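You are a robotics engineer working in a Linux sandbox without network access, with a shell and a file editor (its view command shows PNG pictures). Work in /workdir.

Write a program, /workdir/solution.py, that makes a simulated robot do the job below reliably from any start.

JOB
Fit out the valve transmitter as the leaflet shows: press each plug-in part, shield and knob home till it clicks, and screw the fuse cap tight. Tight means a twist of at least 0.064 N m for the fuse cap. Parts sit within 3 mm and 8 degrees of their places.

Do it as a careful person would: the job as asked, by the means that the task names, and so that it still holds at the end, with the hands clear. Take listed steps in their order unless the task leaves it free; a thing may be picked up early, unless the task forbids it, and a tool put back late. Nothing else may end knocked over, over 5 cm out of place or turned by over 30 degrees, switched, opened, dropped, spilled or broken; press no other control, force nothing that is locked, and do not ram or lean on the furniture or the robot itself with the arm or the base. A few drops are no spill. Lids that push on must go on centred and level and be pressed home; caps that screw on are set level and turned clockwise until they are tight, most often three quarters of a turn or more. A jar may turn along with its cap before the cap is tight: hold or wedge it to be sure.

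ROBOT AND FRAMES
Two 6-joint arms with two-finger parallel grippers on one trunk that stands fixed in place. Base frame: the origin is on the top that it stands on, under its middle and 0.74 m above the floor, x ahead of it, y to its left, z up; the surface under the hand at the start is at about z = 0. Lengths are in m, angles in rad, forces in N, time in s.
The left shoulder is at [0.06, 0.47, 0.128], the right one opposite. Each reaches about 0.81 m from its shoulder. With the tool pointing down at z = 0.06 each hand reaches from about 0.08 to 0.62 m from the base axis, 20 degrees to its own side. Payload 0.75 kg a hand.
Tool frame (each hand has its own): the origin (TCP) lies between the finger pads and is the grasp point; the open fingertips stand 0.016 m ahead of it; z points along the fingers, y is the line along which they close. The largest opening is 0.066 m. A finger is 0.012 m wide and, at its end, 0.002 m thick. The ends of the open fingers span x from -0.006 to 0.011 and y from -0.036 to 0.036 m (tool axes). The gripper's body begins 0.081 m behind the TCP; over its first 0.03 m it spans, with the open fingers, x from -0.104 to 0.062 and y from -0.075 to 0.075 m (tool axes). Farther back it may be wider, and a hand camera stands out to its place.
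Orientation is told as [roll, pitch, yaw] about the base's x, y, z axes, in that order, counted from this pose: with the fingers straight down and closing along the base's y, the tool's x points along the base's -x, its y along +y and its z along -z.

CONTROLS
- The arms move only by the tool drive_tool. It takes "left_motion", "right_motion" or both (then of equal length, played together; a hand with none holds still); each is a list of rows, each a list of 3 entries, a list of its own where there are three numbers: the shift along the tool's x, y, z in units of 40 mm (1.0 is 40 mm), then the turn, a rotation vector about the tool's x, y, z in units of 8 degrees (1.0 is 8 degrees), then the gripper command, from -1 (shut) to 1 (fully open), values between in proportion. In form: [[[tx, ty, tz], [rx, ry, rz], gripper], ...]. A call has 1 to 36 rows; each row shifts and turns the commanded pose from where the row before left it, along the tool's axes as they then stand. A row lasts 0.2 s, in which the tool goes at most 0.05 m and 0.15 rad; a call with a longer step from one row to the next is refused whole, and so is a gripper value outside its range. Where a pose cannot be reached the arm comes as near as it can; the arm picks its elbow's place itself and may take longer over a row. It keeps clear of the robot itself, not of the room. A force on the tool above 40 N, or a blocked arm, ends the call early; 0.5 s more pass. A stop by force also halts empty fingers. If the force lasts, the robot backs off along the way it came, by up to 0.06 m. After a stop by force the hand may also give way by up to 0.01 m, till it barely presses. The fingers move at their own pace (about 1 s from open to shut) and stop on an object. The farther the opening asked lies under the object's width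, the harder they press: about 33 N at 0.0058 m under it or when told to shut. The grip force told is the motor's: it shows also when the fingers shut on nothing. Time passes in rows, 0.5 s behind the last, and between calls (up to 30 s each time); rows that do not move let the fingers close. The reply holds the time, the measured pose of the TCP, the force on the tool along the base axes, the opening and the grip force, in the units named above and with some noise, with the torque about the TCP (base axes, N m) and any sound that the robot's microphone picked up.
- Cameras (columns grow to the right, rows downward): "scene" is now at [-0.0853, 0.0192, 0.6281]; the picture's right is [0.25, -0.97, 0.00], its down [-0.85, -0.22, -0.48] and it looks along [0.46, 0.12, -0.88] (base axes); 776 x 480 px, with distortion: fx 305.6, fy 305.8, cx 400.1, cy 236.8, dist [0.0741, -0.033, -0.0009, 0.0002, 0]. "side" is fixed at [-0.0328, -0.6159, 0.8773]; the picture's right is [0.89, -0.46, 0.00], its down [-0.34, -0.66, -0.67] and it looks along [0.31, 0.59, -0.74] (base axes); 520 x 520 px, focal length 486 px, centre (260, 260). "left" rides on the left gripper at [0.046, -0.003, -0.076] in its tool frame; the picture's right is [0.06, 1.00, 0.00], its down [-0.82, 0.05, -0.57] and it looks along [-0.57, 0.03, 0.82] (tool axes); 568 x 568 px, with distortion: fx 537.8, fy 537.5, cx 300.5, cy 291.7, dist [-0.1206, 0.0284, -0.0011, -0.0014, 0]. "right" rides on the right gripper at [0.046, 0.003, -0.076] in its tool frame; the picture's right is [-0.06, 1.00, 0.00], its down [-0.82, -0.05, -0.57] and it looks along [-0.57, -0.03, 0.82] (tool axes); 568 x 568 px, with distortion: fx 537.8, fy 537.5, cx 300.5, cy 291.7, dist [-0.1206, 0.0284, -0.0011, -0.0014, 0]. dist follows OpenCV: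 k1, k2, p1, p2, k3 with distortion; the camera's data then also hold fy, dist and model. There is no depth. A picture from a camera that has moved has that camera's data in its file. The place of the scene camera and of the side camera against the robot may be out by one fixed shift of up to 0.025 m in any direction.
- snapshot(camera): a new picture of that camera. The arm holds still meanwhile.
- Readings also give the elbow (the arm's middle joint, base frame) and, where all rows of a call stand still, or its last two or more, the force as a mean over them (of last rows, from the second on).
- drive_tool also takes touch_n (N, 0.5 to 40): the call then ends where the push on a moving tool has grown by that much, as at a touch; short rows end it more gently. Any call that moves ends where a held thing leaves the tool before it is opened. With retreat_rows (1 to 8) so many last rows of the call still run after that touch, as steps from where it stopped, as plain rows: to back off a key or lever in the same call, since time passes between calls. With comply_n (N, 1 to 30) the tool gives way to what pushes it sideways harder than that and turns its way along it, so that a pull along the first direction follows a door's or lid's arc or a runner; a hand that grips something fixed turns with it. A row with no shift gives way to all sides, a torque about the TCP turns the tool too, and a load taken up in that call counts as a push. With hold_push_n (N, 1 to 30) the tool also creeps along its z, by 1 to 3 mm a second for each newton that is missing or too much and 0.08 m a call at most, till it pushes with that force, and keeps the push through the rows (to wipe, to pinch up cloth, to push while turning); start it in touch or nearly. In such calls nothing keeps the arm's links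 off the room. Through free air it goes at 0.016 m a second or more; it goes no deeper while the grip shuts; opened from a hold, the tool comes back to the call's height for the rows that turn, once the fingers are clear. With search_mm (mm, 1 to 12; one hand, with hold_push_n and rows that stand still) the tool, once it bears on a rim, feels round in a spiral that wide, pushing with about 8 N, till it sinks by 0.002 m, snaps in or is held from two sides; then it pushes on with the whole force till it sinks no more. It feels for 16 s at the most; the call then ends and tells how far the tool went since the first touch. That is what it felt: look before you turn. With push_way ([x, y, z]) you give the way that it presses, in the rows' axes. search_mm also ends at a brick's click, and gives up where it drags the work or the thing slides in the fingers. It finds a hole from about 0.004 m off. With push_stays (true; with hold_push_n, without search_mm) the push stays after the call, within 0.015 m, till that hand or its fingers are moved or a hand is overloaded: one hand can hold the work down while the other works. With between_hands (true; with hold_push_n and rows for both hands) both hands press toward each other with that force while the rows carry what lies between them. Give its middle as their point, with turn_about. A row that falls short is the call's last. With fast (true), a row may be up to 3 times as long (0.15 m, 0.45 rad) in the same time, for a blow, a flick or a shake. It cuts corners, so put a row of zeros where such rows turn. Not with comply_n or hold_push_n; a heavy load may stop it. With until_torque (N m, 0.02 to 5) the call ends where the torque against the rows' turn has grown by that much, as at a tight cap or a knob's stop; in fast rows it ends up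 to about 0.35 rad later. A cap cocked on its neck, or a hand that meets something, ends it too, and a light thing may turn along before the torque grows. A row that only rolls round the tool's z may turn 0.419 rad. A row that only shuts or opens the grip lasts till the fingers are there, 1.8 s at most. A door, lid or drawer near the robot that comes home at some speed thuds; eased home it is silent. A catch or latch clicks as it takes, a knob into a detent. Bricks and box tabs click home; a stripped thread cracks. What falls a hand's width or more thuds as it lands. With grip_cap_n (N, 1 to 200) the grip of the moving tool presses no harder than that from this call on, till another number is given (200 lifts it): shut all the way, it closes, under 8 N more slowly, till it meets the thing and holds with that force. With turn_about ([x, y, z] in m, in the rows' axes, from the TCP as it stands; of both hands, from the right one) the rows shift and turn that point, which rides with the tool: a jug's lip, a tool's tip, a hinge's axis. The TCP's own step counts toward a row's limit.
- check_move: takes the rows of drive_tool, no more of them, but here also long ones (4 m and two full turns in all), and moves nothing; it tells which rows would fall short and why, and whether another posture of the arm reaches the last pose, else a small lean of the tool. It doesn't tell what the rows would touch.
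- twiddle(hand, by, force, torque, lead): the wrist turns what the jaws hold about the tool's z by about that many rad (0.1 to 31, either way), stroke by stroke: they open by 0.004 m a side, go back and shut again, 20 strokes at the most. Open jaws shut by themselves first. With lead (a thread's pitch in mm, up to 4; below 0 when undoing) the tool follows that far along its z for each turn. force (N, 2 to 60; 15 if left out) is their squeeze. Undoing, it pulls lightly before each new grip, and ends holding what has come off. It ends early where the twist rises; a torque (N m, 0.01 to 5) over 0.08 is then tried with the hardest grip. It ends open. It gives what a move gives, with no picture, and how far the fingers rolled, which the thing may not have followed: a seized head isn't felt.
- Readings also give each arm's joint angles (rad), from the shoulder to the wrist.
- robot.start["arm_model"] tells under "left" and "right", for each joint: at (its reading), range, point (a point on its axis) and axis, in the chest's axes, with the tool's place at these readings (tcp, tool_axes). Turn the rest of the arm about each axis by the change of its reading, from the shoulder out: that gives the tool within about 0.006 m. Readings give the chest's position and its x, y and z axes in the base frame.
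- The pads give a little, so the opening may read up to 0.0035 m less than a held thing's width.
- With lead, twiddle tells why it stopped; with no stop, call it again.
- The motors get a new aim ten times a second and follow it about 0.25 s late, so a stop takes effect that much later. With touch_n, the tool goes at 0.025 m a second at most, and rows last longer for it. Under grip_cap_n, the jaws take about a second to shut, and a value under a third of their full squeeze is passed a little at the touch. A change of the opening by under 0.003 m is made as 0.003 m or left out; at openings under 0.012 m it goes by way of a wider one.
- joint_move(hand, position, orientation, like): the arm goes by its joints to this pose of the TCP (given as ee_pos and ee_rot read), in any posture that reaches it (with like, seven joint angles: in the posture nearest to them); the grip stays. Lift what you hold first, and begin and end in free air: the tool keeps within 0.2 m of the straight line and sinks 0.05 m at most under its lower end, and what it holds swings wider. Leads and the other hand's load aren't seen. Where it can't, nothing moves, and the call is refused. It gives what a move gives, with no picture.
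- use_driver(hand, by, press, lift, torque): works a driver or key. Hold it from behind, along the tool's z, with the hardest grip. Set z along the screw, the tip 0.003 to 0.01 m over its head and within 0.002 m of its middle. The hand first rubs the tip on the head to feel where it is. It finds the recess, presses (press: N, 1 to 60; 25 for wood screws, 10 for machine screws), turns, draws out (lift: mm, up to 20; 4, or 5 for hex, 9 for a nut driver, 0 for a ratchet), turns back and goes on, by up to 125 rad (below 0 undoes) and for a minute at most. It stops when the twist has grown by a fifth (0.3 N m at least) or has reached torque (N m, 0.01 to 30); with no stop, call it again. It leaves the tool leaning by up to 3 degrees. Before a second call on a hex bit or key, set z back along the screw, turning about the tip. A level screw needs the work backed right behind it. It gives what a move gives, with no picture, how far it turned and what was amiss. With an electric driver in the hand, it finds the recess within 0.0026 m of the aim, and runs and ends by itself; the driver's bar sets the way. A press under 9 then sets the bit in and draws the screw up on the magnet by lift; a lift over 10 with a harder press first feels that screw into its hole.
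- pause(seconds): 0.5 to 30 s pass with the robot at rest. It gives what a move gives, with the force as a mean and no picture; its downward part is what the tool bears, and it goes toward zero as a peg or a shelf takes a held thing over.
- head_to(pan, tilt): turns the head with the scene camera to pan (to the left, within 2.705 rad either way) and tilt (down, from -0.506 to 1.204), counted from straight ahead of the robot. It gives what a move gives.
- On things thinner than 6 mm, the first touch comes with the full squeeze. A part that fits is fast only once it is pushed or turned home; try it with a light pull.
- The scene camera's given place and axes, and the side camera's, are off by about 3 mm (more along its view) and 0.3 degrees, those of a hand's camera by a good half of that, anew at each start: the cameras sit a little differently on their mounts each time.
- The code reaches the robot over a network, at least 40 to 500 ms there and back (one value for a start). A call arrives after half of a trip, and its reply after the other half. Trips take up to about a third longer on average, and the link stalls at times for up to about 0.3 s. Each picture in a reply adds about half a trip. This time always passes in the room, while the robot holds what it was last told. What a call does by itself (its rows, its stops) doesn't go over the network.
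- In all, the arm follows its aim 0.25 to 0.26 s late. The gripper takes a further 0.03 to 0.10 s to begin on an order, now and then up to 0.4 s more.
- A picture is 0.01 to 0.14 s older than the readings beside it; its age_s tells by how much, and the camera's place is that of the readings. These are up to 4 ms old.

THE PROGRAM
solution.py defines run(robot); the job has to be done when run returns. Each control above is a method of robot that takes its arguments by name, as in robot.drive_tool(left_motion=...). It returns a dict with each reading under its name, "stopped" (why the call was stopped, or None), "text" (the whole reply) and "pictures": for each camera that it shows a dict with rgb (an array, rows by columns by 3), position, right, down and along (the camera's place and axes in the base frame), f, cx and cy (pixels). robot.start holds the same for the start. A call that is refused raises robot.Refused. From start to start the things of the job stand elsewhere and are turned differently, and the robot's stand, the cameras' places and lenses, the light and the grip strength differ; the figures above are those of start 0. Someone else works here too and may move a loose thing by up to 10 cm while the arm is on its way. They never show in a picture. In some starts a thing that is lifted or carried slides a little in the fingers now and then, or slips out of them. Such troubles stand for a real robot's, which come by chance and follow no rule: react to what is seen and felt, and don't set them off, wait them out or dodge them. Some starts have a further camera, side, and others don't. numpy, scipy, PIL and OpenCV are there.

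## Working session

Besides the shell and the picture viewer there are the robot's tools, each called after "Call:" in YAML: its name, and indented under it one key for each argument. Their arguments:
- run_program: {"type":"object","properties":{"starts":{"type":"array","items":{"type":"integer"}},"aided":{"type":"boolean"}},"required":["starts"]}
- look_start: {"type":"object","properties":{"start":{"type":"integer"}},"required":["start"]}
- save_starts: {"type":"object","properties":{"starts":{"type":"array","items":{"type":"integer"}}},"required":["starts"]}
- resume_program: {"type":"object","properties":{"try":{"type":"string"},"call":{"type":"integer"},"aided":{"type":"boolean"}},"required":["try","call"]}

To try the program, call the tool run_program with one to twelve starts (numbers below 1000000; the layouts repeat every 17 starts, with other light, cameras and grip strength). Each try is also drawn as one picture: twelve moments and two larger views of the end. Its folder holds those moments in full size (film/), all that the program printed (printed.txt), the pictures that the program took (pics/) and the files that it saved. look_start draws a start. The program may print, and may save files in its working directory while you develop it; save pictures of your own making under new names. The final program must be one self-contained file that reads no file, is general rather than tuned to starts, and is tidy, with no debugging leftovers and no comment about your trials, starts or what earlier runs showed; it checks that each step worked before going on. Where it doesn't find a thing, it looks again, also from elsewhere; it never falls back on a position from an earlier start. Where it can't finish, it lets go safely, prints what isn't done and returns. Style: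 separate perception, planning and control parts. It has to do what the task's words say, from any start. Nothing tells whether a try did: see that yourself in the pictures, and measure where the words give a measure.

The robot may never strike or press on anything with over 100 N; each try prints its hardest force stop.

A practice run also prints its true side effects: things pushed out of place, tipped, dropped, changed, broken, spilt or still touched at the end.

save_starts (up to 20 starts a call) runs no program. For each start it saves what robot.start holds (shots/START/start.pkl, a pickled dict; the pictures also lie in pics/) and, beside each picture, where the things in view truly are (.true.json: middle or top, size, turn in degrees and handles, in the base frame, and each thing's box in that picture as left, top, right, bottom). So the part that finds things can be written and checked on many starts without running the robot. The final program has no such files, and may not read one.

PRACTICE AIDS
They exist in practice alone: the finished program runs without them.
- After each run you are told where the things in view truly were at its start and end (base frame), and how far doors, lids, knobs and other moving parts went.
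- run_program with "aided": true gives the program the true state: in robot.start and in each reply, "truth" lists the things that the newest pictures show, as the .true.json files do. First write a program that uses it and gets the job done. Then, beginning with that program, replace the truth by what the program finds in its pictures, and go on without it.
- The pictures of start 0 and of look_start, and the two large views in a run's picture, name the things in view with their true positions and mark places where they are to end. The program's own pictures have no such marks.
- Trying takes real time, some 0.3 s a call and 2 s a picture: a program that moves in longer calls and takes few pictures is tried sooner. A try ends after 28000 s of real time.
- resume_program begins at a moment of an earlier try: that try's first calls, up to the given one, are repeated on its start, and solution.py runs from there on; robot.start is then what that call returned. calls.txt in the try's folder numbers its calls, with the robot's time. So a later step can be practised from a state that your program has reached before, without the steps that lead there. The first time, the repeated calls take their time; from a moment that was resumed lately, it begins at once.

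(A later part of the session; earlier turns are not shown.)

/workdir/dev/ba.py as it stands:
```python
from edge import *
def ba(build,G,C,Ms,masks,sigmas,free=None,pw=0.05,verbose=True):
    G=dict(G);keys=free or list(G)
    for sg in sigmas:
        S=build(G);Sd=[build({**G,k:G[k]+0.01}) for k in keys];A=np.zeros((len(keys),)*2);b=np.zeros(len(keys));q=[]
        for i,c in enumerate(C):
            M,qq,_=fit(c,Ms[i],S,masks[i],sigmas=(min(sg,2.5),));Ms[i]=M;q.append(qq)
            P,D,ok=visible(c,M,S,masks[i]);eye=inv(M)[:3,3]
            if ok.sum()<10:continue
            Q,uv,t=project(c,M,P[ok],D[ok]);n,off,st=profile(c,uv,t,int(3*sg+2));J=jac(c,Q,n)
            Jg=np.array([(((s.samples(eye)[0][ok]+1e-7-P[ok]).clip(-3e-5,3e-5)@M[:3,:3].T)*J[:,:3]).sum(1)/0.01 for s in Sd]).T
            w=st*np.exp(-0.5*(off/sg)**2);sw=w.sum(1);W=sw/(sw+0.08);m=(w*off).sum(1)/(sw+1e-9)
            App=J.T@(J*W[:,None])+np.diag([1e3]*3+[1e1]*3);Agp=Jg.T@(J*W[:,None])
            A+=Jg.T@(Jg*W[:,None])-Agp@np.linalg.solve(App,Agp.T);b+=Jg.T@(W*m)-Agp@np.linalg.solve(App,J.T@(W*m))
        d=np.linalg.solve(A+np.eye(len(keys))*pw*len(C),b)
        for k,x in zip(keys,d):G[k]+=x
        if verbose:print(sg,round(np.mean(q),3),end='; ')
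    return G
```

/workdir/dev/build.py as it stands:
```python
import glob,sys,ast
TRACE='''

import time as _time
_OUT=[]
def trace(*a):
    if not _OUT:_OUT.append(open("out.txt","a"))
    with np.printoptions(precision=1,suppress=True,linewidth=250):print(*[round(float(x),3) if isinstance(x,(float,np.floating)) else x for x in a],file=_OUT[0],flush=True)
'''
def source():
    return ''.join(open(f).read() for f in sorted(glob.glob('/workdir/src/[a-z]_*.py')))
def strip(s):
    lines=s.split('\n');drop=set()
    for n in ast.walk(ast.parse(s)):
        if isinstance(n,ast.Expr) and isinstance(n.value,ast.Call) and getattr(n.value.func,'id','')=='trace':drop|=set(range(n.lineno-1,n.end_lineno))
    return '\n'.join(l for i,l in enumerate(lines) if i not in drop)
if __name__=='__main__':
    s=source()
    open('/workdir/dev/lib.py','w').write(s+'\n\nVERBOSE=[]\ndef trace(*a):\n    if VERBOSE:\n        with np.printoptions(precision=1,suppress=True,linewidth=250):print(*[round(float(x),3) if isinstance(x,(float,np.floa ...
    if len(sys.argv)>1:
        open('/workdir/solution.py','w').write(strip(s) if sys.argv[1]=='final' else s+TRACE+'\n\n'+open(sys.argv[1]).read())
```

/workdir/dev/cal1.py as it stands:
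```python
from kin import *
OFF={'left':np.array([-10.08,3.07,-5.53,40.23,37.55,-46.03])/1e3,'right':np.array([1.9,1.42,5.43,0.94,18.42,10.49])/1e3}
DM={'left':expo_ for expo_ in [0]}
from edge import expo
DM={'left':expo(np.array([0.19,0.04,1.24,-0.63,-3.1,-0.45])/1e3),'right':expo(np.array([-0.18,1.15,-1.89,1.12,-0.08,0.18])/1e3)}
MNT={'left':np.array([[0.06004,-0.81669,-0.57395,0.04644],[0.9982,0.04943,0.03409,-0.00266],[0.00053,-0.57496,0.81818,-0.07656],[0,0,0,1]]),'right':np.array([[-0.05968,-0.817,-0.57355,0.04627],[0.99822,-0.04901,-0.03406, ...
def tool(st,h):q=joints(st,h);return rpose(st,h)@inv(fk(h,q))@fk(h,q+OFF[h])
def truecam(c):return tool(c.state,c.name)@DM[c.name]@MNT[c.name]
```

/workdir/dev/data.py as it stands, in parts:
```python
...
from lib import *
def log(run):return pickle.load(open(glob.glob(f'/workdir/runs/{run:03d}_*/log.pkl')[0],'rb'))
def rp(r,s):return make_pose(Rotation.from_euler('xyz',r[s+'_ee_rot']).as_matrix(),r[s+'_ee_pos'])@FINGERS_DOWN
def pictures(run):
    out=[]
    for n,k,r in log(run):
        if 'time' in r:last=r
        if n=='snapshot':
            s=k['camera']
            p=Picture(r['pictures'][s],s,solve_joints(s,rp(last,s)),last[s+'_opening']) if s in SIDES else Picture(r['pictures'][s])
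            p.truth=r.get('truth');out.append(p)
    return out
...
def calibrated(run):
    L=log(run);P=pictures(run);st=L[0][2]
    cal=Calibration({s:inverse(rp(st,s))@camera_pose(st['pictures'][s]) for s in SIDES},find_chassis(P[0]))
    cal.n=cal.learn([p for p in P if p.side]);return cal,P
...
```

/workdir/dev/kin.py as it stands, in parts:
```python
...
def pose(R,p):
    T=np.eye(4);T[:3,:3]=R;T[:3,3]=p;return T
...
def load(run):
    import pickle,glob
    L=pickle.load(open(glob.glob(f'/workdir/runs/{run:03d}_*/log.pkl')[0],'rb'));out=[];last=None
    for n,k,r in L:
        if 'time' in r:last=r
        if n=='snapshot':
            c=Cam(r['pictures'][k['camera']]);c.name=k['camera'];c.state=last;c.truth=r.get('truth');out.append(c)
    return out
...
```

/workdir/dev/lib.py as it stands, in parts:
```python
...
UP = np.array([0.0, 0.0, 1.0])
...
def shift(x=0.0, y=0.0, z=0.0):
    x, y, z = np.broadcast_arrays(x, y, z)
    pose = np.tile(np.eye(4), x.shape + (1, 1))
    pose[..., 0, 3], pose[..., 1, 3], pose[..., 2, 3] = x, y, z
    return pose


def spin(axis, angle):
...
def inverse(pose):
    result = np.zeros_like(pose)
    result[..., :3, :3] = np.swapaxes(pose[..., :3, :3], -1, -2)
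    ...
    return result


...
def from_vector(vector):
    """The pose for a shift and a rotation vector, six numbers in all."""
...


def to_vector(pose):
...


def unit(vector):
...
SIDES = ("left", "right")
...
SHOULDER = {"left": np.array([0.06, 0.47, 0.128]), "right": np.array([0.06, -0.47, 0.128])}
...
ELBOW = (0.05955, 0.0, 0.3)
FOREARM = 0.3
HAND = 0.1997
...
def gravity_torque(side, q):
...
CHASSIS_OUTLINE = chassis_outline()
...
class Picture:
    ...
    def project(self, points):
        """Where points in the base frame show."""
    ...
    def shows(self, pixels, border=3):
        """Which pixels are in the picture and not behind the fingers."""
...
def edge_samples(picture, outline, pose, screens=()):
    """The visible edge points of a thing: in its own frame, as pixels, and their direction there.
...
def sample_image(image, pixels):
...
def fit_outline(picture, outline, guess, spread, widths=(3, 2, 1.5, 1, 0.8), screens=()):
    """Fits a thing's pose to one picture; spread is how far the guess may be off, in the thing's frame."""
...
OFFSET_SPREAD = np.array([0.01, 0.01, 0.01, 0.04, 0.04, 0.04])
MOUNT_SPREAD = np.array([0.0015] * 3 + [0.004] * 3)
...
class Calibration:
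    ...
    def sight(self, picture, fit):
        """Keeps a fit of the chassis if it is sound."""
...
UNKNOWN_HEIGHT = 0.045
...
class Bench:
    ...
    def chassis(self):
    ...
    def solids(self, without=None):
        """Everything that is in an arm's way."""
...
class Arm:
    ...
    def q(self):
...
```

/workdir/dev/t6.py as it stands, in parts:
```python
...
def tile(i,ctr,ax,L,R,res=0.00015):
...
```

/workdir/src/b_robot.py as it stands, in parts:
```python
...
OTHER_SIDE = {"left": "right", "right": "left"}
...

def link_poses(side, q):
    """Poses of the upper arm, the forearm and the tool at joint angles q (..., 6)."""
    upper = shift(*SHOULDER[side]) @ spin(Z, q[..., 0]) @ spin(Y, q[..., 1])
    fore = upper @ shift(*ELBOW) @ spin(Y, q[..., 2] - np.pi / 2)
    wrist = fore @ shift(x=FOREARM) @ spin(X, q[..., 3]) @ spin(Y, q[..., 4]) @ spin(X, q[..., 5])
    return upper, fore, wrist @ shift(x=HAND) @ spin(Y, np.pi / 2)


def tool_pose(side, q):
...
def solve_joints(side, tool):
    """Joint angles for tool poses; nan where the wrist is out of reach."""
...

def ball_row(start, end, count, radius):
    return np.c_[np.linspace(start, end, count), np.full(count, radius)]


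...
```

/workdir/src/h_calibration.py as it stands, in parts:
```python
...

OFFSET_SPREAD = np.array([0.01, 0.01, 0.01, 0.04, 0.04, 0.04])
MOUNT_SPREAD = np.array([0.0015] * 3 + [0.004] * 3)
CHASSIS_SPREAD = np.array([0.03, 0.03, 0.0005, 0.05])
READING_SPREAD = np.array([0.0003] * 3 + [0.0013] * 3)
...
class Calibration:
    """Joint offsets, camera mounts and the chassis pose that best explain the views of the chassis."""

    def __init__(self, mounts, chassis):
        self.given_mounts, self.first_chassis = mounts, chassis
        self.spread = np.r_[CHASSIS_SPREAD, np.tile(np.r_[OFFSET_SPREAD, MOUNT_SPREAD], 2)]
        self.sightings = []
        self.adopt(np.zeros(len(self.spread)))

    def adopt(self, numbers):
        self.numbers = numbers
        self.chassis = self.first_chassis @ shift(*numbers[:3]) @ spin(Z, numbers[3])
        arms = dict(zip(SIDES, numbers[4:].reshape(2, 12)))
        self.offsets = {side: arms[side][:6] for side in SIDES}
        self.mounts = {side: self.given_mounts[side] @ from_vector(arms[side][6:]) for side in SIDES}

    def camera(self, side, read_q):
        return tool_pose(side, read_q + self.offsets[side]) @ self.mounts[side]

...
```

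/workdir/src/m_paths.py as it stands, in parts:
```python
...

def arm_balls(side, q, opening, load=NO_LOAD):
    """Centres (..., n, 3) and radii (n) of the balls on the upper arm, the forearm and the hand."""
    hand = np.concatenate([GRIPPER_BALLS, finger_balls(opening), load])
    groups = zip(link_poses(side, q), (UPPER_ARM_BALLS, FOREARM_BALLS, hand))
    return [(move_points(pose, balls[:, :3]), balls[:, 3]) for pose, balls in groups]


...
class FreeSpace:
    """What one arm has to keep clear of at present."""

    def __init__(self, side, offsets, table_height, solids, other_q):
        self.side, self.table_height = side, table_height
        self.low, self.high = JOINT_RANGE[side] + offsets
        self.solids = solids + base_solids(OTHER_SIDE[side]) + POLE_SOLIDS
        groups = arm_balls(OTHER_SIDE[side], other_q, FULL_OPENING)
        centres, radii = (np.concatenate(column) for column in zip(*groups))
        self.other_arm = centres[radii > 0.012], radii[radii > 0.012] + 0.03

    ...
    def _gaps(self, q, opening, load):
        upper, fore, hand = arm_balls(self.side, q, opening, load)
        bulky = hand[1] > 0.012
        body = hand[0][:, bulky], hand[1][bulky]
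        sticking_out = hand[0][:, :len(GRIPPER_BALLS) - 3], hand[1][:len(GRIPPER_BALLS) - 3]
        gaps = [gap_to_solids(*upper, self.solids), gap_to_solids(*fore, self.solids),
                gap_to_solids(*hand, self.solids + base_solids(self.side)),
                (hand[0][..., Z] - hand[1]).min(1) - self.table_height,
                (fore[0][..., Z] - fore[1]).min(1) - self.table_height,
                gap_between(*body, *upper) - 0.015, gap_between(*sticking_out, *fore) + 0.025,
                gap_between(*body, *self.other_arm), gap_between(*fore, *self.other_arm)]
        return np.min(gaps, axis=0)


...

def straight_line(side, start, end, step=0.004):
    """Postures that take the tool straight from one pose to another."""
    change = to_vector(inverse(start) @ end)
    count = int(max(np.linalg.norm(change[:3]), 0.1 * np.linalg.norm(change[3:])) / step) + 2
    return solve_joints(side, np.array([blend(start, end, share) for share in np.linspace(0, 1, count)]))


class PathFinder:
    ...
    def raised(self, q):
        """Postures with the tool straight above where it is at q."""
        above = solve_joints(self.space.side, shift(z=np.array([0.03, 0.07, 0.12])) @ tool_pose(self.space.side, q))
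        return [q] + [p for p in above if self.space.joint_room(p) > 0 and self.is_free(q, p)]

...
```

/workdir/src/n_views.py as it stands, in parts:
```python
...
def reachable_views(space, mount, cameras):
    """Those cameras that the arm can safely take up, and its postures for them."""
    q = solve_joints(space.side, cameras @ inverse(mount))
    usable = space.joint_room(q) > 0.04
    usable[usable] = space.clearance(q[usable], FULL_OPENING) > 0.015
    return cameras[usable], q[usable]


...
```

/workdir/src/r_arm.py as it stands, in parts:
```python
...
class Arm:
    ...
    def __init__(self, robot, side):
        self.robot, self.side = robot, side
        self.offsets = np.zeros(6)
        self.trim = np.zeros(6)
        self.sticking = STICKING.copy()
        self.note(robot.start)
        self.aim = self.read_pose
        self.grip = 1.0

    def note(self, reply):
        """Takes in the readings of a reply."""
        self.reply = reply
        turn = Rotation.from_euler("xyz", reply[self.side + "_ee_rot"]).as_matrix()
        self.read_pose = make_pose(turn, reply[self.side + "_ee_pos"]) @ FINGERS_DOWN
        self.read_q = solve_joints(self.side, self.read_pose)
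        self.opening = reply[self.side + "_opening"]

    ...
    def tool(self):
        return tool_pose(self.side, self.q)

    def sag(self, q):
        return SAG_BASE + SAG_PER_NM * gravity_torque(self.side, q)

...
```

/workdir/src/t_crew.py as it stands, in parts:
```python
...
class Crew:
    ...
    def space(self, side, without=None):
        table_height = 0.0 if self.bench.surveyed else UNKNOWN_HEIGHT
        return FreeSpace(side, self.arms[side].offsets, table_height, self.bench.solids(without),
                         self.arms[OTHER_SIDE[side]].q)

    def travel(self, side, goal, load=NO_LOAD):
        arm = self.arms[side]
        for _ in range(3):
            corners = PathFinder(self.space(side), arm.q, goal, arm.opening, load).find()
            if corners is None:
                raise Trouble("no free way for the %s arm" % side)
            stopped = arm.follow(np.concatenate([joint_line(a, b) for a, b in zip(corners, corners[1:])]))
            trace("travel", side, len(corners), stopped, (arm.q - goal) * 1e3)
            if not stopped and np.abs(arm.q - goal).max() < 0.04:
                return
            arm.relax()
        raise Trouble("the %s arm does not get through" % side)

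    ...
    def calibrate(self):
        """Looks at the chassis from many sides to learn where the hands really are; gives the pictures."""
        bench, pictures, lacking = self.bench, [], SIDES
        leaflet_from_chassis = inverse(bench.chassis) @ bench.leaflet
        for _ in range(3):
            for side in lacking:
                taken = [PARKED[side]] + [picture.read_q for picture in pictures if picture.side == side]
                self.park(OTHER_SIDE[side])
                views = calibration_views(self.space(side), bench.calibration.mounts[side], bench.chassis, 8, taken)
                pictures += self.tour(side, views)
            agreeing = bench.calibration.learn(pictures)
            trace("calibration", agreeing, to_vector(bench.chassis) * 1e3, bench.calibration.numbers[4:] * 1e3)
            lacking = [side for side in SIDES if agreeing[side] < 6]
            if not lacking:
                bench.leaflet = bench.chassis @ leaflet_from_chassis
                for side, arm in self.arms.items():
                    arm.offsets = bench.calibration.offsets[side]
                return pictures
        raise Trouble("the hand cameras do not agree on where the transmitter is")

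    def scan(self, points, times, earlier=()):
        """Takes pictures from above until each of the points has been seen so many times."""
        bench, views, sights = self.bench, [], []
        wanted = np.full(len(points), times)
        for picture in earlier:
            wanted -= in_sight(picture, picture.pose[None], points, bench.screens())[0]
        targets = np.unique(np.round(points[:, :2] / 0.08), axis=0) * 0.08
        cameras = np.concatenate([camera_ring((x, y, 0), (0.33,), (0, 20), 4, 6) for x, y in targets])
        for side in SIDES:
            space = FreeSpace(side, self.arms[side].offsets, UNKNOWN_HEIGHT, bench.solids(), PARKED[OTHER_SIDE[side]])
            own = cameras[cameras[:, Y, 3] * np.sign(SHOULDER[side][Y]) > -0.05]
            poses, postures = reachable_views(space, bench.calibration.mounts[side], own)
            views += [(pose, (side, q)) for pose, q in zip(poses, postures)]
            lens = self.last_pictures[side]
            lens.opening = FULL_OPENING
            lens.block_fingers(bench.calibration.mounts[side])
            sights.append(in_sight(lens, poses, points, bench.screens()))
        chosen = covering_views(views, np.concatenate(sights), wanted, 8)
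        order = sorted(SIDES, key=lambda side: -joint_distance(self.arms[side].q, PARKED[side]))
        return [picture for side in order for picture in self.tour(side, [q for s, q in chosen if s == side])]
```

```bash
cd /workdir && export OMP_NUM_THREADS=1 OPENBLAS_NUM_THREADS=1 && python - <<'E'
import pickle,numpy as np
np.set_printoptions(precision=4,suppress=True,linewidth=200)
for s in (0,1,2,5):
    st=pickle.load(open(f'shots/{s}/start.pkl','rb'))
    am=st['arm_model']
    print(s,st['chest position'],[ (k,np.array(am[k]['joints'][0]['point']) if 'joints' in am[k] else list(am[k]) ) for k in ('left','right')])
print(am['left'])
E
cat dev/t8.py; cat dev/t7.py
```

```text
0 [-0.0001, 0.0001, 0.128] [('left', ['at', 'range', 'point', 'axis', 'slides', 'tcp', 'tool_axes']), ('right', ['at', 'range', 'point', 'axis', 'slides', 'tcp', 'tool_axes'])]
1 [0.0, 0.0001, 0.128] [('left', ['at', 'range', 'point', 'axis', 'slides', 'tcp', 'tool_axes']), ('right', ['at', 'range', 'point', 'axis', 'slides', 'tcp', 'tool_axes'])]
2 [0.0, 0.0, 0.128] [('left', ['at', 'range', 'point', 'axis', 'slides', 'tcp', 'tool_axes']), ('right', ['at', 'range', 'point', 'axis', 'slides', 'tcp', 'tool_axes'])]
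5 [-0.0001, 0.0001, 0.1279] [('left', ['at', 'range', 'point', 'axis', 'slides', 'tcp', 'tool_axes']), ('right', ['at', 'range', 'point', 'axis', 'slides', 'tcp', 'tool_axes'])]
{'at': [0.88104, 0.17069, 0.0, 1.24198, -0.00052, 1.74079, 0.87912], 'range': [[-3.05433, 3.05433], [-1.81514, 1.22173], [0.0, 0.0], [0.03491, 3.10669], [-3.05433, 3.05433], [-1.8326, 2.19911], [-3.05433, 3.05433]], 'point': [[0.06, 0.47, -0.048], [0.06, 0.47, 0.0], [0.06, 0.47, 0.0], [0.1298, 0.3854, 0.2856], [0.2555, 0.2331, 0.317], [0.3183, 0.1569, 0.3328], [0.3176, 0.1579, 0.228]], 'axis': [[0.0, 0.0, -1.0], [0.7714, 0.6364, 0.0], [0.0, 0.0, 0.0], [0.7714, 0.6364, 0.0], [-0.6284, 0.7618, -0.1574], [0.7713, 0.6365, 0.0006], [0.0072, -0.0096, 0.9999]], 'slides': [False, False, False, False, False, False, False], 'tcp': [0.317, 0.1588, 0.133], 'tool_axes': [[-1.0, 0.001, 0.0064], [0.001, 1.0, 0.0096], [-0.0064, 0.0096, -0.9999]]}
from data import *
np.set_printoptions(precision=1,suppress=True,linewidth=200)
cal,P=pickle.load(open('/workdir/tmp/c12.pkl','rb'))
if not os.path.exists('/workdir/tmp/s1.pkl'):
    cal.sightings=[];ext=[]
    for run in(12,5):
        Ps=[p for p in pictures(run) if p.side];prev={}
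        for p in Ps:
            cal.place(p);n=len(cal.sightings)
            if len(edge_samples(p,CHASSIS_OUTLINE,cal.chassis)[0])>150:
                cal.sight(p,fit_outline(p,CHASSIS_OUTLINE,cal.chassis,[.01]*3+[.05]*3,(4,3,2,1.5,1,.8,.7)))
            if len(cal.sightings)>n:ext.append((run,np.sign(p.read_q-prev.get(p.side,p.read_q))))
            prev[p.side]=p.read_q
    pickle.dump((cal.sightings,ext),open('/workdir/tmp/s1.pkl','wb'))
S,ext=pickle.load(open('/workdir/tmp/s1.pkl','rb'))
G=np.array([gravity_torque(s[0],s[1]) for s in S]);Dr=np.array([e[1] for e in ext]);run=np.array([e[0] for e in ext])
Q=np.array([s[1] for s in S]);U=np.array([s[2] for s in S]);Wh=np.array([s[3] for s in S]);side=np.array([SIDES.index(s[0]) for s in S])
F={'comp':G,'play':np.tanh(G/0.02),'dir':Dr,'sin':np.sin(Q),'cos':np.cos(Q),'run':(run==12)[:,None]*np.ones(6),'sin2':np.sin(2*Q),'cos2':np.cos(2*Q)}
def res(x,names,raw=False):
    W=shift(*(x[:3]+[.343,-.009,.05]))@spin(Z,x[3]);out=np.zeros((len(S),6));n=12+6*len(names)
    for k,s in enumerate(SIDES):
        p=x[4+k*n:4+(k+1)*n];m=side==k;dq=p[:6]+sum(F[a][m]*p[12+6*i:18+6*i] for i,a in enumerate(names))
        E=inverse(tool_pose(s,Q[m]+dq)@cal.given_mounts[s]@from_vector(p[6:12]))@W@U[m]
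        out[m]=np.c_[E[:,:3,3],Rotation.from_matrix(E[:,:3,:3]).as_rotvec()]
    return out if raw else (Wh@out[...,None])[...,0]
for names in([],['comp'],['play'],['dir'],['sin','cos'],['run'],['comp','play'],['comp','play','sin','cos']):
    pr=np.r_[[.03]*4,np.tile(np.r_[OFFSET_SPREAD,MOUNT_SPREAD,[.005]*6*len(names)],2)]
    s=least_squares(lambda x:np.r_[res(x,names).ravel(),x/pr],np.zeros(len(pr)),loss='soft_l1',f_scale=2,x_scale=pr)
    r=res(s.x,names,True);print(names,'cost',round(s.cost),'mad',1.48*np.median(np.abs(r),0)*1e3,'W',s.x[:4]*1e3)
    if names in([],['comp','play'],['dir'],['sin','cos']):
        for a in s.x[4:].reshape(2,-1):print('   ',*(a.reshape(-1,6)*1e3))
from cal1 import *
from ba import *
from mont import *
import pickle
np.set_printoptions(precision=1,suppress=True,linewidth=200)
C=load(6)
def lathe(prof,circ,extra=(),solid=None):
    s=Shape();prof=np.array(prof)/1e3
    for (r0,z0),(r1,z1) in zip(prof,prof[1:]):
        s.wall(0,0,z0,r0,z1,r1,8)
        for t in(0.25,0.75):s.tubes.append((0,0,z0+(t-.25)*(z1-z0),z0+(t+.25)*(z1-z0),0,min(r0+(t-.25)*(r1-r0),r0+(t+.25)*(r1-r0))))
    for r,z in circ:s.circle(0,0,z/1e3,r/1e3,32)
    for r,z0,z1 in extra:s.wall(0,0,z0/1e3,r/1e3,z1/1e3,r/1e3,8)
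    if solid is not None:s.tubes=[(0,0,a/1e3,b/1e3,0,r/1e3) for r,a,b in solid]
    return s.done()
def o(G):return type('g',(),G)
def coil(G):g=o(G);return lathe([(15-g.c,0),(15,g.c),(15,g.L-g.c2),(15-g.c2,g.L)],[(15-g.c,0),(15,g.c),(15,g.L-g.c2),(15-g.c2,g.L)])
def big(G):g=o(G);return lathe([(g.rb-1.5,0),(g.rb,1.5),(g.rb,g.hb),(g.rn,g.hb+.01),(18,g.z1),(18,g.z2),(g.r3,g.z3),(g.r4,g.z4),(g.rc,g.z4+.01),(g.rc,g.L)],[(g.rb-1.5,0),(g.rb,g.hb),(g.rc-.5,g.L),(g.rm,g.m1),(g.rm,g.m2)],[(g.rp,g.m1+2,g.m2-2)],[(g.rb-1.5,0,2),(g.rb,1.5,g.hb),(g.rp,g.m1,g.m2),(g.rc-.5,g.z4,g.L)])
def small(G):g=o(G);return lathe([(9.3,0),(10.5,1.2),(10.5,g.z1),(g.r2,g.z2),(g.r3,g.L)],[(9.3,0),(g.rm,g.m1),(g.rm,g.m2)],[(g.rp,g.m1+2,g.m2-2)],[(g.rp,g.m1,g.m2),(9.3,0,3)])
def shield(G):g=o(G);return lathe([(15.5,0),(15.5,g.L)],[(15.5,0),(15.5,g.L),(g.ri,0),(g.rh,g.L)])
def cooler(G):g=o(G);return lathe([(13,g.z0),(13,18)],[(13,18),(13,g.z0),(g.ri,18)])
def cap(G):g=o(G);return lathe([(g.r0,0),(g.r0,g.z1),(g.r1,g.z1+.01),(g.r1,g.L)],[(g.r0,0),(g.r1,g.L)])
def knob(G):g=o(G);return lathe([(g.r0,0),(g.r0,g.z1),(g.r1,g.z1+.01),(g.r2,g.L)],[(g.r0,0),(g.r0,g.z1),(g.r1,g.z1),(g.r2,g.L)])
def fuse(G):g=o(G);return lathe([(5,1),(5,37)],[(g.r,38),(5,g.z1),(5,38-g.z1),(5,1)])
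def relay(G):
    g=o(G);s=Shape();s.block((-.014,-.014,0),(.014,.014,g.L/1e3),g.r/1e3,(8,8,10));s.rect(0,0,g.z1/1e3,.014,.014,6,6);return s.done()
def xtal(G):
    g=o(G);s=Shape();s.block((-g.a/1e3,-.0095,0),(g.a/1e3,.0095,g.L/1e3),g.r/1e3,(3,8,10));s.circle(0,0,.01,.001,1);return s.done()
def lying(p,a,h):return pose(rz(np.radians(a))@ry(np.pi/2),p)@pose(np.eye(3),[0,0,-h/1e3])
def st(p):return pose(np.eye(3),[p[0],p[1],0])
J={'coil':(coil,dict(c=1.5,c2=1.5,L=60),range(0,4),[lying((.202,.315,.015),167+k,26.5) for k in(0,180)]),
'big':(big,dict(rb=16.35,hb=22,rn=15,z1=30,z2=74,r3=12,z3=82,r4=6,z4=85,rc=4.5,L=95,rm=15,m1=33,m2=70,rp=12),range(6,12),[lying((.482,.279,.018),102+k,43) for k in(90,270)]),
'cooler':(cooler,dict(z0=1,ri=8),range(12,16),[st((.155,.091))]),
'cap':(cap,dict(r0=12,z1=20,r1=13,L=31),range(16,22),[st((.322,.33))]),
'relay':(relay,dict(L=37,r=1.5,z1=7),range(22,24),[lying((.49,.058,.014),-40+k,15) for k in(0,180)]),
'small':(small,dict(z1=38,r2=6,z2=44.5,r3=2,L=47.5,rm=9,m1=8,m2=33.5,rp=7.3),range(24,30),[lying((.176,-.195,.0105),71+k,20.5) for k in(0,180)]),
'shield':(shield,dict(L=59,ri=14,rh=6),range(30,36),[lying((.152,-.092,.0155),117+k,29.5) for k in(0,180)]),
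'xtal':(xtal,dict(a=4.5,L=24,r=1.5),range(36,42),[lying((.167,-.315,.0045),-92+k,10) for k in(90,270)]),
'fuse':(fuse,dict(r=4.3,z1=9),range(42,48),[st((.255,-.497))]),
'knob':(knob,dict(r0=16,z1=3,r1=13,r2=12.5,L=20),range(48,54),[st((.414,-.46))])}
ims=[];out={}
for k,(f,G,I,Ws) in J.items():
    S=f(G);cs=[C[i] for i in I];best=(0,)
    for W in Ws:
        Ms=[];qs=[]
        for c in cs:
            M=coarse(c,inv(truecam(c))@W,S,R=60,rolls=(0,),scales=(1,));M,q,n=fit(c,M,S,sigmas=(3,2,1.5,1.2),prior=(0.003,0.015));Ms.append(M);qs.append(q)
        if np.mean(qs)>best[0]:best=(np.mean(qs),Ms,W)
    Ms=best[1];G=ba(f,G,cs,Ms,[None]*len(cs),[4,3,3,2,2,2,1.5,1.5,1.5,1.2,1.2,1,1],verbose=False,pw=0.5);S=f(G)
    print(k,round(best[0],2),{a:round(float(b),1) for a,b in G.items()})
    print('   ',*[((truecam(c)@M)[:3,3]-best[2][:3,3])*1000 for c,M in zip(cs,Ms)]);out[k]=(G,list(I),Ms,best[2])
    for c,M in list(zip(cs,Ms))[1:3] if k!='big' else [(cs[j],Ms[j]) for j in(0,2,3,4)]:
        u=c.pix((M@[0,0,G.get('L',20)/2e3,1])[:3]);r=150 if k in('big','coil','shield') else 100;sc=150/r
        im=draw(c,M,S,sc=sc);x,y=(u*sc).astype(int);ims.append(im[max(y-150,0):y+150,max(x-150,0):x+150])
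mont(ims,5);pickle.dump(out,open('/workdir/tmp/parts.pkl','wb'))
```

```bash
cd /workdir/dev && export OMP_NUM_THREADS=1 OPENBLAS_NUM_THREADS=1 && python - <<'E'
import re
s=open('data.py').read()
s=s.replace("def log(run):return pickle.load(open(glob.glob(f'/workdir/runs/{run:03d}_*/log.pkl')[0],'rb'))",
"def folder(run):return glob.glob(f'/workdir/runs/{run:03d}_*')[0] if isinstance(run,int) else f'/workdir/runs/{run[0]:03d}_start{run[1]}'\ndef log(run):return pickle.load(open(folder(run)+'/log.pkl','rb'))")
open('data.py','w').write(s)
E
cat > t12.py <<'E'
from data import *
import sys
np.set_printoptions(precision=1,suppress=True,linewidth=200)
for run in [(13,0),(13,2),(12,1)]:
    fn=f'/workdir/tmp/s_{run[0]}_{run[1]}.pkl'
    if not os.path.exists(fn):
        cal,P=calibrated(run);cal.sightings=[]
        for p in P:
            if p.side and len(edge_samples(p,CHASSIS_OUTLINE,cal.chassis)[0])>150:
                cal.sight(p,fit_outline(p,CHASSIS_OUTLINE,cal.chassis,[.01]*3+[.05]*3,(4,3,2,1.5,1,.8,.7)))
        pickle.dump(cal,open(fn,'wb'))
    cal=pickle.load(open(fn,'rb'));S=cal.sightings
    G=np.array([gravity_torque(s[0],s[1]) for s in S])
    Q=np.array([s[1] for s in S]);U=np.array([s[2] for s in S]);Wh=np.array([s[3] for s in S]);side=np.array([SIDES.index(s[0]) for s in S])
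    def fk(s,q,b,l):
        up=shift(*SHOULDER[s])@from_vector(np.r_[b[:5],0])@spin(Z,q[...,0])@spin(Y,q[...,1])
        fo=up@shift(ELBOW[0],l[2],ELBOW[2]+l[0])@spin(Y,q[...,2]-np.pi/2)
        return fo@shift(x=FOREARM+l[1])@spin(X,q[...,3])@spin(Y,q[...,4])@spin(X,q[...,5])@shift(x=HAND)@spin(Y,np.pi/2)
    def res(x,raw=False):
        W=cal.chassis@shift(*x[:3])@spin(Z,x[3]);out=np.zeros((len(S),6))
        for k,s in enumerate(SIDES):
            p=x[4:].reshape(2,-1)[k];m=side==k;dq=p[:6]+G[m]*p[20:26]+np.tanh(G[m]/0.03)*p[26:32]
            E=inverse(fk(s,Q[m]+dq,p[12:17],p[17:20])@cal.given_mounts[s]@from_vector(p[6:12]))@W@U[m]
            out[m]=np.c_[E[:,:3,3],Rotation.from_matrix(E[:,:3,:3]).as_rotvec()]
        return out if raw else (Wh@out[...,None])[...,0]
    print(run,np.bincount(side))
    for names in([],['b'],['b','t'],['l'],['c'],['p'],['c','p'],['b','t','l','c','p']):
        f=lambda k,v:v if k in names else 1e-7
        pr=np.r_[.03,.03,.0005,.03,np.tile(np.r_[OFFSET_SPREAD,MOUNT_SPREAD,[f('b',.004)]*3,[f('t',.005)]*2,[f('l',.002)]*3,[f('c',.005)]*6,[f('p',.005)]*6],2)]
        x0=np.r_[np.zeros(4),np.concatenate([np.r_[a,np.zeros(20)] for a in cal.numbers[4:].reshape(2,12)])]
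        s=least_squares(lambda x:np.r_[res(x).ravel(),x/pr],x0,loss='soft_l1',f_scale=2,x_scale=pr)
        r=res(s.x,True);print(' ',names,'cost',round(s.cost),'mad',1.48*np.median(np.abs(r),0)*1e3,'W',(s.x[:4]+np.r_[cal.chassis[:3,3],to_vector(cal.chassis)[5]])*1e3)
        if len(names) in (0,5):
            for a in s.x[4:].reshape(2,-1):print('       ',*np.split(a*1e3,[6,12,17,20,26]))
E
time python t12.py
```

```text
(13, 0) [10  8]
  [] cost 67 mad [0.5 0.7 0.3 2.  1.9 1.4] W [345.1  40.   50.    6.7]
        [  9.5   1.2  -3.6 -16.9  29.8   9.7] [-1.9 -0.9  1.5 -0.7 -1.2 -0. ] [ 0. -0.  0.  0. -0.] [ 0.  0. -0.] [-0. -0. -0. -0.  0. -0.] [-0.  0. -0. -0.  0. -0.]
        [ 31.6   4.4  -5.9 -74.1  -4.6 -35.4] [ 1.1  0.4  2.1 -1.6  2.7  1. ] [-0.  0. -0. -0. -0.] [0. 0. 0.] [ 0. -0. -0.  0.  0.  0.] [ 0.  0. -0.  0.  0.  0.]
  ['b'] cost 44 mad [0.3 0.3 0.2 1.9 1.4 1.2] W [345.9  37.4  49.9  -0.2]
  ['b', 't'] cost 43 mad [0.3 0.2 0.2 1.7 1.6 1. ] W [345.9  37.4  49.9  -0.3]
  ['l'] cost 45 mad [0.2 0.3 0.3 1.7 1.4 1.3] W [346.   40.1  49.9   6.6]
  ['c'] cost 55 mad [0.4 0.7 0.4 2.5 1.2 1.3] W [345.5  39.9  50.    6.8]
  ['p'] cost 60 mad [0.4 0.7 0.3 2.2 1.4 1.5] W [345.1  40.   50.    6.4]
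  ['c', 'p'] cost 51 mad [0.4 0.7 0.4 2.2 1.2 1. ] W [345.5  39.9  50.    6.7]
  ['b', 't', 'l', 'c', 'p'] cost 35 mad [0.3 0.2 0.4 1.8 1.1 0.9] W [345.6  37.2  49.9  -0.7]
        [  3.8   1.4  -1.  -16.8  30.8  10.7] [-1.9 -0.6  0.9 -0.7 -0.6  0.3] [ 3.1 -1.8 -0.7  0.9  0.5] [ 0.  -0.2  0.2] [-0.  -0.2 -0.8 -2.4  1.2 -0.1] [ 0.   0.4 -0.2  0.2 -0.6 -0.6]
        [ 20.   -1.7   3.5 -73.7  -2.4 -38.8] [ 1.   0.7  1.1 -1.2  1.3  0.1] [-3.1  1.8 -0.7 -0.3  0.8] [-0.7 -0.1  0.9] [-0.   0.2 -1.6  2.4  4.4 -0.1] [ 0.  -0.4  0.9  0.2 -0.1  1.4]
(13, 2) [10 10]
  [] cost 185 mad [1.3 0.7 0.4 5.5 5.6 2.4] W [347.8 -11.7  48.8   0.5]
        [ 3.7  7.4 -1.8 -9.7  2.4  8.5] [ 1.8 -1.5  1.9 -0.7  0.6 -0.1] [ 0. -0. -0.  0. -0.] [ 0.  0. -0.] [-0. -0. -0. -0.  0. -0.] [ 0.  0. -0. -0.  0. -0.]
        [ 14.4   7.   -0.  -49.1  -2.2  12.2] [-0.7 -0.5  6.3  0.2 -1.1 -0.3] [-0.  0.  0. -0. -0.] [0. 0. 0.] [-0. -0.  0. -0.  0. -0.] [ 0.  0. -0. -0. -0. -0.]
  ['b'] cost 158 mad [1.4 1.  0.7 3.7 4.3 1.7] W [348.4 -13.   49.   -3.6]
  ['b', 't'] cost 37 mad [0.2 0.2 0.3 1.7 1.  0.6] W [346.9 -12.7  49.   -3.1]
  ['l'] cost 158 mad [1.1 1.2 0.7 3.4 4.6 1.6] W [348.1 -13.4  49.1  -1.4]
  ['c'] cost 171 mad [1.3 0.8 0.4 5.5 5.3 1.7] W [348.2 -11.7  49.    0.3]
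  ['p'] cost 176 mad [1.2 0.8 0.5 6.1 5.2 2.5] W [348.  -11.9  49.1   0.3]
  ['c', 'p'] cost 168 mad [1.2 0.8 0.4 5.5 4.9 1.9] W [348.2 -11.8  49.2   0.3]
  ['b', 't', 'l', 'c', 'p'] cost 34 mad [0.2 0.2 0.2 1.2 1.1 0.7] W [346.8 -12.2  49.   -2.8]
        [  0.1   9.6   3.4 -13.1   4.9   5.7] [ 1.2 -1.   0.3 -2.4  0.8  0.1] [  1.6  -1.5  -1.8   1.  -13. ] [-0.6 -0.7  0.4] [-0.  -0.  -1.4 -1.6  2.5 -0.1] [-0.   2.2  0.8 -0.1 -0.6 -0.8]
        [ 11.    5.7   2.5 -45.6   0.3  14.3] [-0.4 -0.1  5.6 -1.2 -2.  -1. ] [-1.6  1.5 -1.2 -3.9 -7.7] [ 0.2 -0.2 -0. ] [ 0.  -0.1 -0.4 -1.  -0.1  0. ] [-0.   1.4  0.6 -0.  -0.6  0.1]
(12, 1) [9 9]
  [] cost 126 mad [1.  0.7 0.5 2.  4.2 1.4] W [342.5  -9.5  49.4   1.9]
        [-13.9   5.2  -8.   42.3  38.3 -50.5] [-0.3 -1.7  2.  -5.3  2.1  1.1] [-0.  0. -0. -0.  0.] [-0.  0. -0.] [-0. -0. -0.  0.  0.  0.] [ 0.  0. -0.  0.  0.  0.]
        [-0.6 -0.6  8.7  4.6 17.5  9.4] [ 0.6  0.3 -1.4 -1.9  1.   0.6] [ 0. -0.  0. -0. -0.] [-0.  0.  0.] [ 0. -0. -0.  0.  0. -0.] [ 0. -0.  0.  0.  0. -0.]
  ['b'] cost 124 mad [1.  0.6 0.4 2.2 4.5 1.3] W [342.4  -8.6  49.5   4.7]
  ['b', 't'] cost 82 mad [0.5 0.2 0.4 1.5 1.8 1. ] W [342.2  -8.6  49.5   1.6]
  ['l'] cost 123 mad [1.1 0.5 0.6 2.2 4.4 1.3] W [342.1  -9.5  49.2   1.2]
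  ['c'] cost 121 mad [1.  0.7 0.6 1.9 3.8 1.1] W [342.7  -9.4  49.5   1.9]
  ['p'] cost 122 mad [1.1 0.8 0.5 2.4 4.  1.6] W [342.5  -9.5  49.3   1.9]
  ['c', 'p'] cost 118 mad [1.1 0.7 0.6 2.  3.8 1.3] W [342.7  -9.4  49.5   1.9]
  ['b', 't', 'l', 'c', 'p'] cost 70 mad [0.3 0.2 0.2 1.2 2.  0.6] W [342.2  -8.   49.5   2.2]
        [ -9.9   0.8  -3.   44.6  38.4 -45.9] [-0.1 -1.8  1.7 -5.   2.9  1.5] [-0.9  0.9  0.5  0.3  9.2] [-0.4 -0.1 -1.4] [ 0.  -0.1 -1.3 -2.5  1.2  0.1] [ 0.   0.2 -0.7  1.2  0.5 -0.8]
        [ 3.6  5.5  8.3  7.7 18.9 13.9] [ 0.5  0.3 -0.9 -2.3  2.1  1.4] [ 0.9 -0.9  0.1 -4.7 -6.1] [ 0.7  0.  -0. ] [ 0.  -0.7 -1.5 -0.6 -0.4 -0. ] [-0.   1.3  1.9  0.1 -0.7 -0.3]
real	0m34.523s
user	0m33.972s
sys	0m0.512s
```

```bash
cd /workdir && export OMP_NUM_THREADS=1 OPENBLAS_NUM_THREADS=1 && python - <<'E'
import re
s=open('src/b_robot.py').read()
a=s.index('def link_poses');b=s.index('def ball_row')
new='''class Kinematics:
    """An arm's links; `seating` is how its base is shifted and tilted from where it should be."""

    def __init__(self, side, seating=np.eye(4)):
        self.side = side
        self.base = shift(*SHOULDER[side]) @ seating

    def links(self, q):
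        """Poses of the upper arm, the forearm and the tool at joint angles q (..., 6)."""
        upper = self.base @ spin(Z, q[..., 0]) @ spin(Y, q[..., 1])
        fore = upper @ shift(*ELBOW) @ spin(Y, q[..., 2] - np.pi / 2)
        wrist = fore @ shift(x=FOREARM) @ spin(X, q[..., 3]) @ spin(Y, q[..., 4]) @ spin(X, q[..., 5])
        return upper, fore, wrist @ shift(x=HAND) @ spin(Y, np.pi / 2)

    def tool(self, q):
        return self.links(q)[2]

    def joints(self, tool):
        """Joint angles for tool poses; nan where the wrist is out of reach."""
        tool = inverse(self.base) @ tool
        wrist = tool[..., :3, 3] - HAND * tool[..., :3, Z]
        out = np.hypot(wrist[..., X], wrist[..., Y])
        span = np.hypot(out, wrist[..., Z])
        upper, slant = np.hypot(ELBOW[X], ELBOW[Z]), np.arctan2(ELBOW[X], ELBOW[Z])
        with np.errstate(invalid="ignore", divide="ignore"):
            at_shoulder = np.arccos((upper ** 2 + span ** 2 - FOREARM ** 2) / (2 * upper * span))
            at_elbow = np.arccos((upper ** 2 + FOREARM ** 2 - span ** 2) / (2 * upper * FOREARM))
            waist = np.arctan2(wrist[..., Y], wrist[..., X])
            shoulder = np.pi / 2 - np.arctan2(wrist[..., Z], out) - at_shoulder - slant
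            elbow = np.pi - at_elbow + slant
            rest = inverse(spin(Z, waist) @ spin(Y, shoulder + elbow - np.pi / 2)) @ tool @ spin(Y, -np.pi / 2)
            return np.stack([waist, shoulder, elbow, np.arctan2(rest[..., 1, 0], -rest[..., 2, 0]),
                             np.arccos(np.clip(rest[..., 0, 0], -1, 1)),
                             np.arctan2(rest[..., 0, 1], rest[..., 0, 2])], -1)

    def axes(self, q):
        """Direction of each joint's axis, and a point on it."""
        upper, fore, tool = self.links(q)
        wrist = (fore @ shift(x=FOREARM))[:3, 3]
        pitch = (fore @ spin(X, q[3]))[:3, Y]
        axes = np.array([self.base[:3, Z], upper[:3, Y], fore[:3, Y], fore[:3, X], pitch, tool[:3, Z]])
        return axes, np.array([upper[:3, 3], upper[:3, 3], fore[:3, 3], wrist, wrist, wrist])

    def jacobian(self, q, point):
        """Shift of a point on the tool, and the tool's turn, per radian of each joint."""
        axes, origins = self.axes(q)
        return np.c_[np.cross(axes, point - origins), axes].T

    def gravity_torque(self, q):
        upper, fore, tool = self.links(q)
        axes, origins = self.axes(q)
        links = ((0.79, upper @ (0.02, 0, 0.2, 1), 2), (0.85, fore @ (0.2, 0, 0, 1), 3),
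                 (0.75, tool @ (-0.008, 0, -0.105, 1), 6))
        torque = np.zeros(6)
        for mass, centre, carriers in links:
            moments = np.cross(centre[:3] - origins, -9.81 * mass * UP)
            torque[:carriers] += (moments * axes).sum(1)[:carriers]
        return torque


NOMINAL = {side: Kinematics(side) for side in SIDES}


'''
open('src/b_robot.py','w').write(s[:a]+new+s[b:])

s=open('src/h_calibration.py').read()
s=s.replace('''MOUNT_SPREAD =''','''SEATING_SPREAD = np.array([0.003] * 3 + [0.008] * 2)
MOUNT_SPREAD =''',1)
s=s.replace("OFFSET_SPREAD = np.array([0.01, 0.01, 0.01,","OFFSET_SPREAD = np.array([0.015, 0.01, 0.01,")
s=s.replace("MOUNT_SPREAD = np.array([0.0015] * 3","MOUNT_SPREAD = np.array([0.002] * 3")
s=s.replace("CHASSIS_SPREAD = np.array([0.03, 0.03, 0.0005, 0.05])","CHASSIS_SPREAD = np.array([0.03, 0.03, 0.05])")
s=s.replace("np.r_[OFFSET_SPREAD, MOUNT_SPREAD], 2)","np.r_[OFFSET_SPREAD, MOUNT_SPREAD, SEATING_SPREAD], 2)")
s=s.replace('''shift(*numbers[:3]) @ spin(Z, numbers[3])
        arms = dict(zip(SIDES, numbers[4:].reshape(2, 12)))''','''shift(*numbers[:2]) @ spin(Z, numbers[2])
        arms = dict(zip(SIDES, numbers[3:].reshape(2, -1)))''')
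s=s.replace('''from_vector(arms[side][6:]) for side in SIDES}
''','''from_vector(arms[side][6:12]) for side in SIDES}
        self.kinematics = {side: Kinematics(side, from_vector(np.r_[arms[side][12:], 0])) for side in SIDES}
''')
s=s.replace("return tool_pose(side, read_q + self.offsets[side])","return self.kinematics[side].tool(read_q + self.offsets[side])")
s=s.replace('"""Joint offsets, camera mounts and the chassis pose that best explain the views of the chassis."""','"""The chassis pose, joint offsets, camera mounts and arm seatings that best explain views of the chassis."""')
open('src/h_calibration.py','w').write(s)

s=open('src/m_paths.py').read()
s=s.replace("def arm_balls(side, q,","def arm_balls(kinematics, q,").replace("zip(link_poses(side, q),","zip(kinematics.links(q),")
s=s.replace('''    def __init__(self, side, offsets, table_height, solids, other_q):
        self.side, self.table_height = side, table_height
''','''    def __init__(self, kinematics, offsets, table_height, solids, other_q):
        side = kinematics.side
        self.side, self.kinematics, self.table_height = side, kinematics, table_height
''').replace("arm_balls(OTHER_SIDE[side], other_q","arm_balls(NOMINAL[OTHER_SIDE[side]], other_q").replace("arm_balls(self.side, q,","arm_balls(self.kinematics, q,")
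s=s.replace("def straight_line(side, start, end, step=0.004)","def straight_line(kinematics, start, end, step=0.004)").replace("return solve_joints(side, np.array(","return kinematics.joints(np.array(")
s=s.replace("above = solve_joints(self.space.side, shift(z=np.array([0.03, 0.07, 0.12])) @ tool_pose(self.space.side, q))","kinematics = self.space.kinematics\n        above = kinematics.joints(shift(z=np.array([0.03, 0.07, 0.12])) @ kinematics.tool(q))")
open('src/m_paths.py','w').write(s)
s=open('src/n_views.py').read()
s=s.replace("solve_joints(space.side, cameras @ inverse(mount))","space.kinematics.joints(cameras @ inverse(mount))")
open('src/n_views.py','w').write(s)
s=open('src/r_arm.py').read()
s=s.replace("        self.offsets = np.zeros(6)\n","        self.nominal = self.kinematics = NOMINAL[side]\n        self.offsets = np.zeros(6)\n")
s=s.replace("solve_joints(self.side, self.read_pose)","self.nominal.joints(self.read_pose)").replace("return tool_pose(self.side, self.q)","return self.kinematics.tool(self.q)").replace("gravity_torque(self.side, q)","self.nominal.gravity_torque(q)").replace("tool_pose(self.side, ","self.nominal.tool(")
open('src/r_arm.py','w').write(s)
s=open('src/t_crew.py').read()
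s=s.replace("FreeSpace(side, self.arms[side].offsets, table_height, self.bench.solids(without),\n                         self.arms[OTHER_SIDE[side]].q)","FreeSpace(arm.kinematics, arm.offsets, table_height, self.bench.solids(without), other.q)")
s=s.replace("        table_height = 0.0 if","        arm, other = self.arms[side], self.arms[OTHER_SIDE[side]]\n        table_height = 0.0 if")
s=s.replace("arm.offsets = bench.calibration.offsets[side]","arm.offsets, arm.kinematics = bench.calibration.offsets[side], bench.calibration.kinematics[side]")
s=s.replace("            space = FreeSpace(side, self.arms[side].offsets, UNKNOWN_HEIGHT,","            arm = self.arms[side]\n            space = FreeSpace(arm.kinematics, arm.offsets, UNKNOWN_HEIGHT,")
s=s.replace("bench.calibration.numbers[4:] * 1e3","bench.calibration.numbers[3:] * 1e3").replace("bench.chassis, 8, taken","bench.chassis, 9, taken").replace("agreeing[side] < 6","agreeing[side] < 7")
open('src/t_crew.py','w').write(s)
s=open('dev/data.py').read()
s=s.replace("solve_joints(s,rp(last,s))","NOMINAL[s].joints(rp(last,s))")
open('dev/data.py','w').write(s)
E
grep -n "tool_pose\|solve_joints\|link_poses" src/*.py; python dev/build.py; cd dev; cat > t13.py <<'E'
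from data import *
from mont import *
np.set_printoptions(precision=1,suppress=True,linewidth=200)
for run in [(13,0),(13,2)]:
    cal,P=calibrated(run);print(cal.n,to_vector(cal.chassis)*1e3,*cal.numbers[3:].reshape(2,-1)*1e3,sep='\n')
    pickle.dump((cal,P),open(f'/workdir/tmp/c{run[0]}_{run[1]}.pkl','wb'))
    res=0.001;xs=np.arange(0.62,0,-res);ys=np.arange(0.66,-0.66,-res);G=np.stack(np.broadcast_arrays(xs[:,None],ys[None],0.012),-1)
    best=np.zeros(G.shape[:2]);im=np.zeros(G.shape,'u1')
    for p in P[17:]:
        u=p.project(G);w=unit(p.pose[:3,3]-G)[...,2]*p.shows(u);m=w>best;best[m]=w[m];im[m]=sample_image(p.rgb,u)[m]
    cv2.imwrite(f'/workdir/tmp/m{run[1]}.png',im[...,::-1])
a=np.vstack([cv2.imread(f'/workdir/tmp/m{k}.png') for k in (0,2)]);cv2.imwrite('/workdir/tmp/a.png',a)
E
time python t13.py
```

```text
{'left': np.int64(10), 'right': np.int64(9)}
[345.7  38.7  50.    0.    0.    4.3]
[  8.9   0.3  -2.4 -16.7  30.1  11.   -1.9  -0.7   1.2  -0.6  -0.4   0.3   1.2  -1.6  -0.4  -0.4  -0.3]
[ 25.7  -1.8  -1.8 -73.2  -3.2 -38.4   0.9   0.7   1.4  -1.2   1.6   0.5  -1.1   1.7  -0.5  -2.9   1.5]
{'left': np.int64(11), 'right': np.int64(11)}
[347.  -12.   50.    0.    0.   -0.9]
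[  2.4  14.2   0.2 -13.2   4.2   5.9   1.3  -1.2   1.1  -2.2   1.    0.5   0.6  -0.9  -0.3  -1.5 -14.6]
[ 12.9   6.2   2.2 -45.6   0.1  14.5  -0.4  -0.2   5.7  -0.9  -2.   -1.1  -0.5   1.    0.1  -3.4  -8.3]
real	0m26.070s
user	0m25.468s
sys	0m0.828s
```

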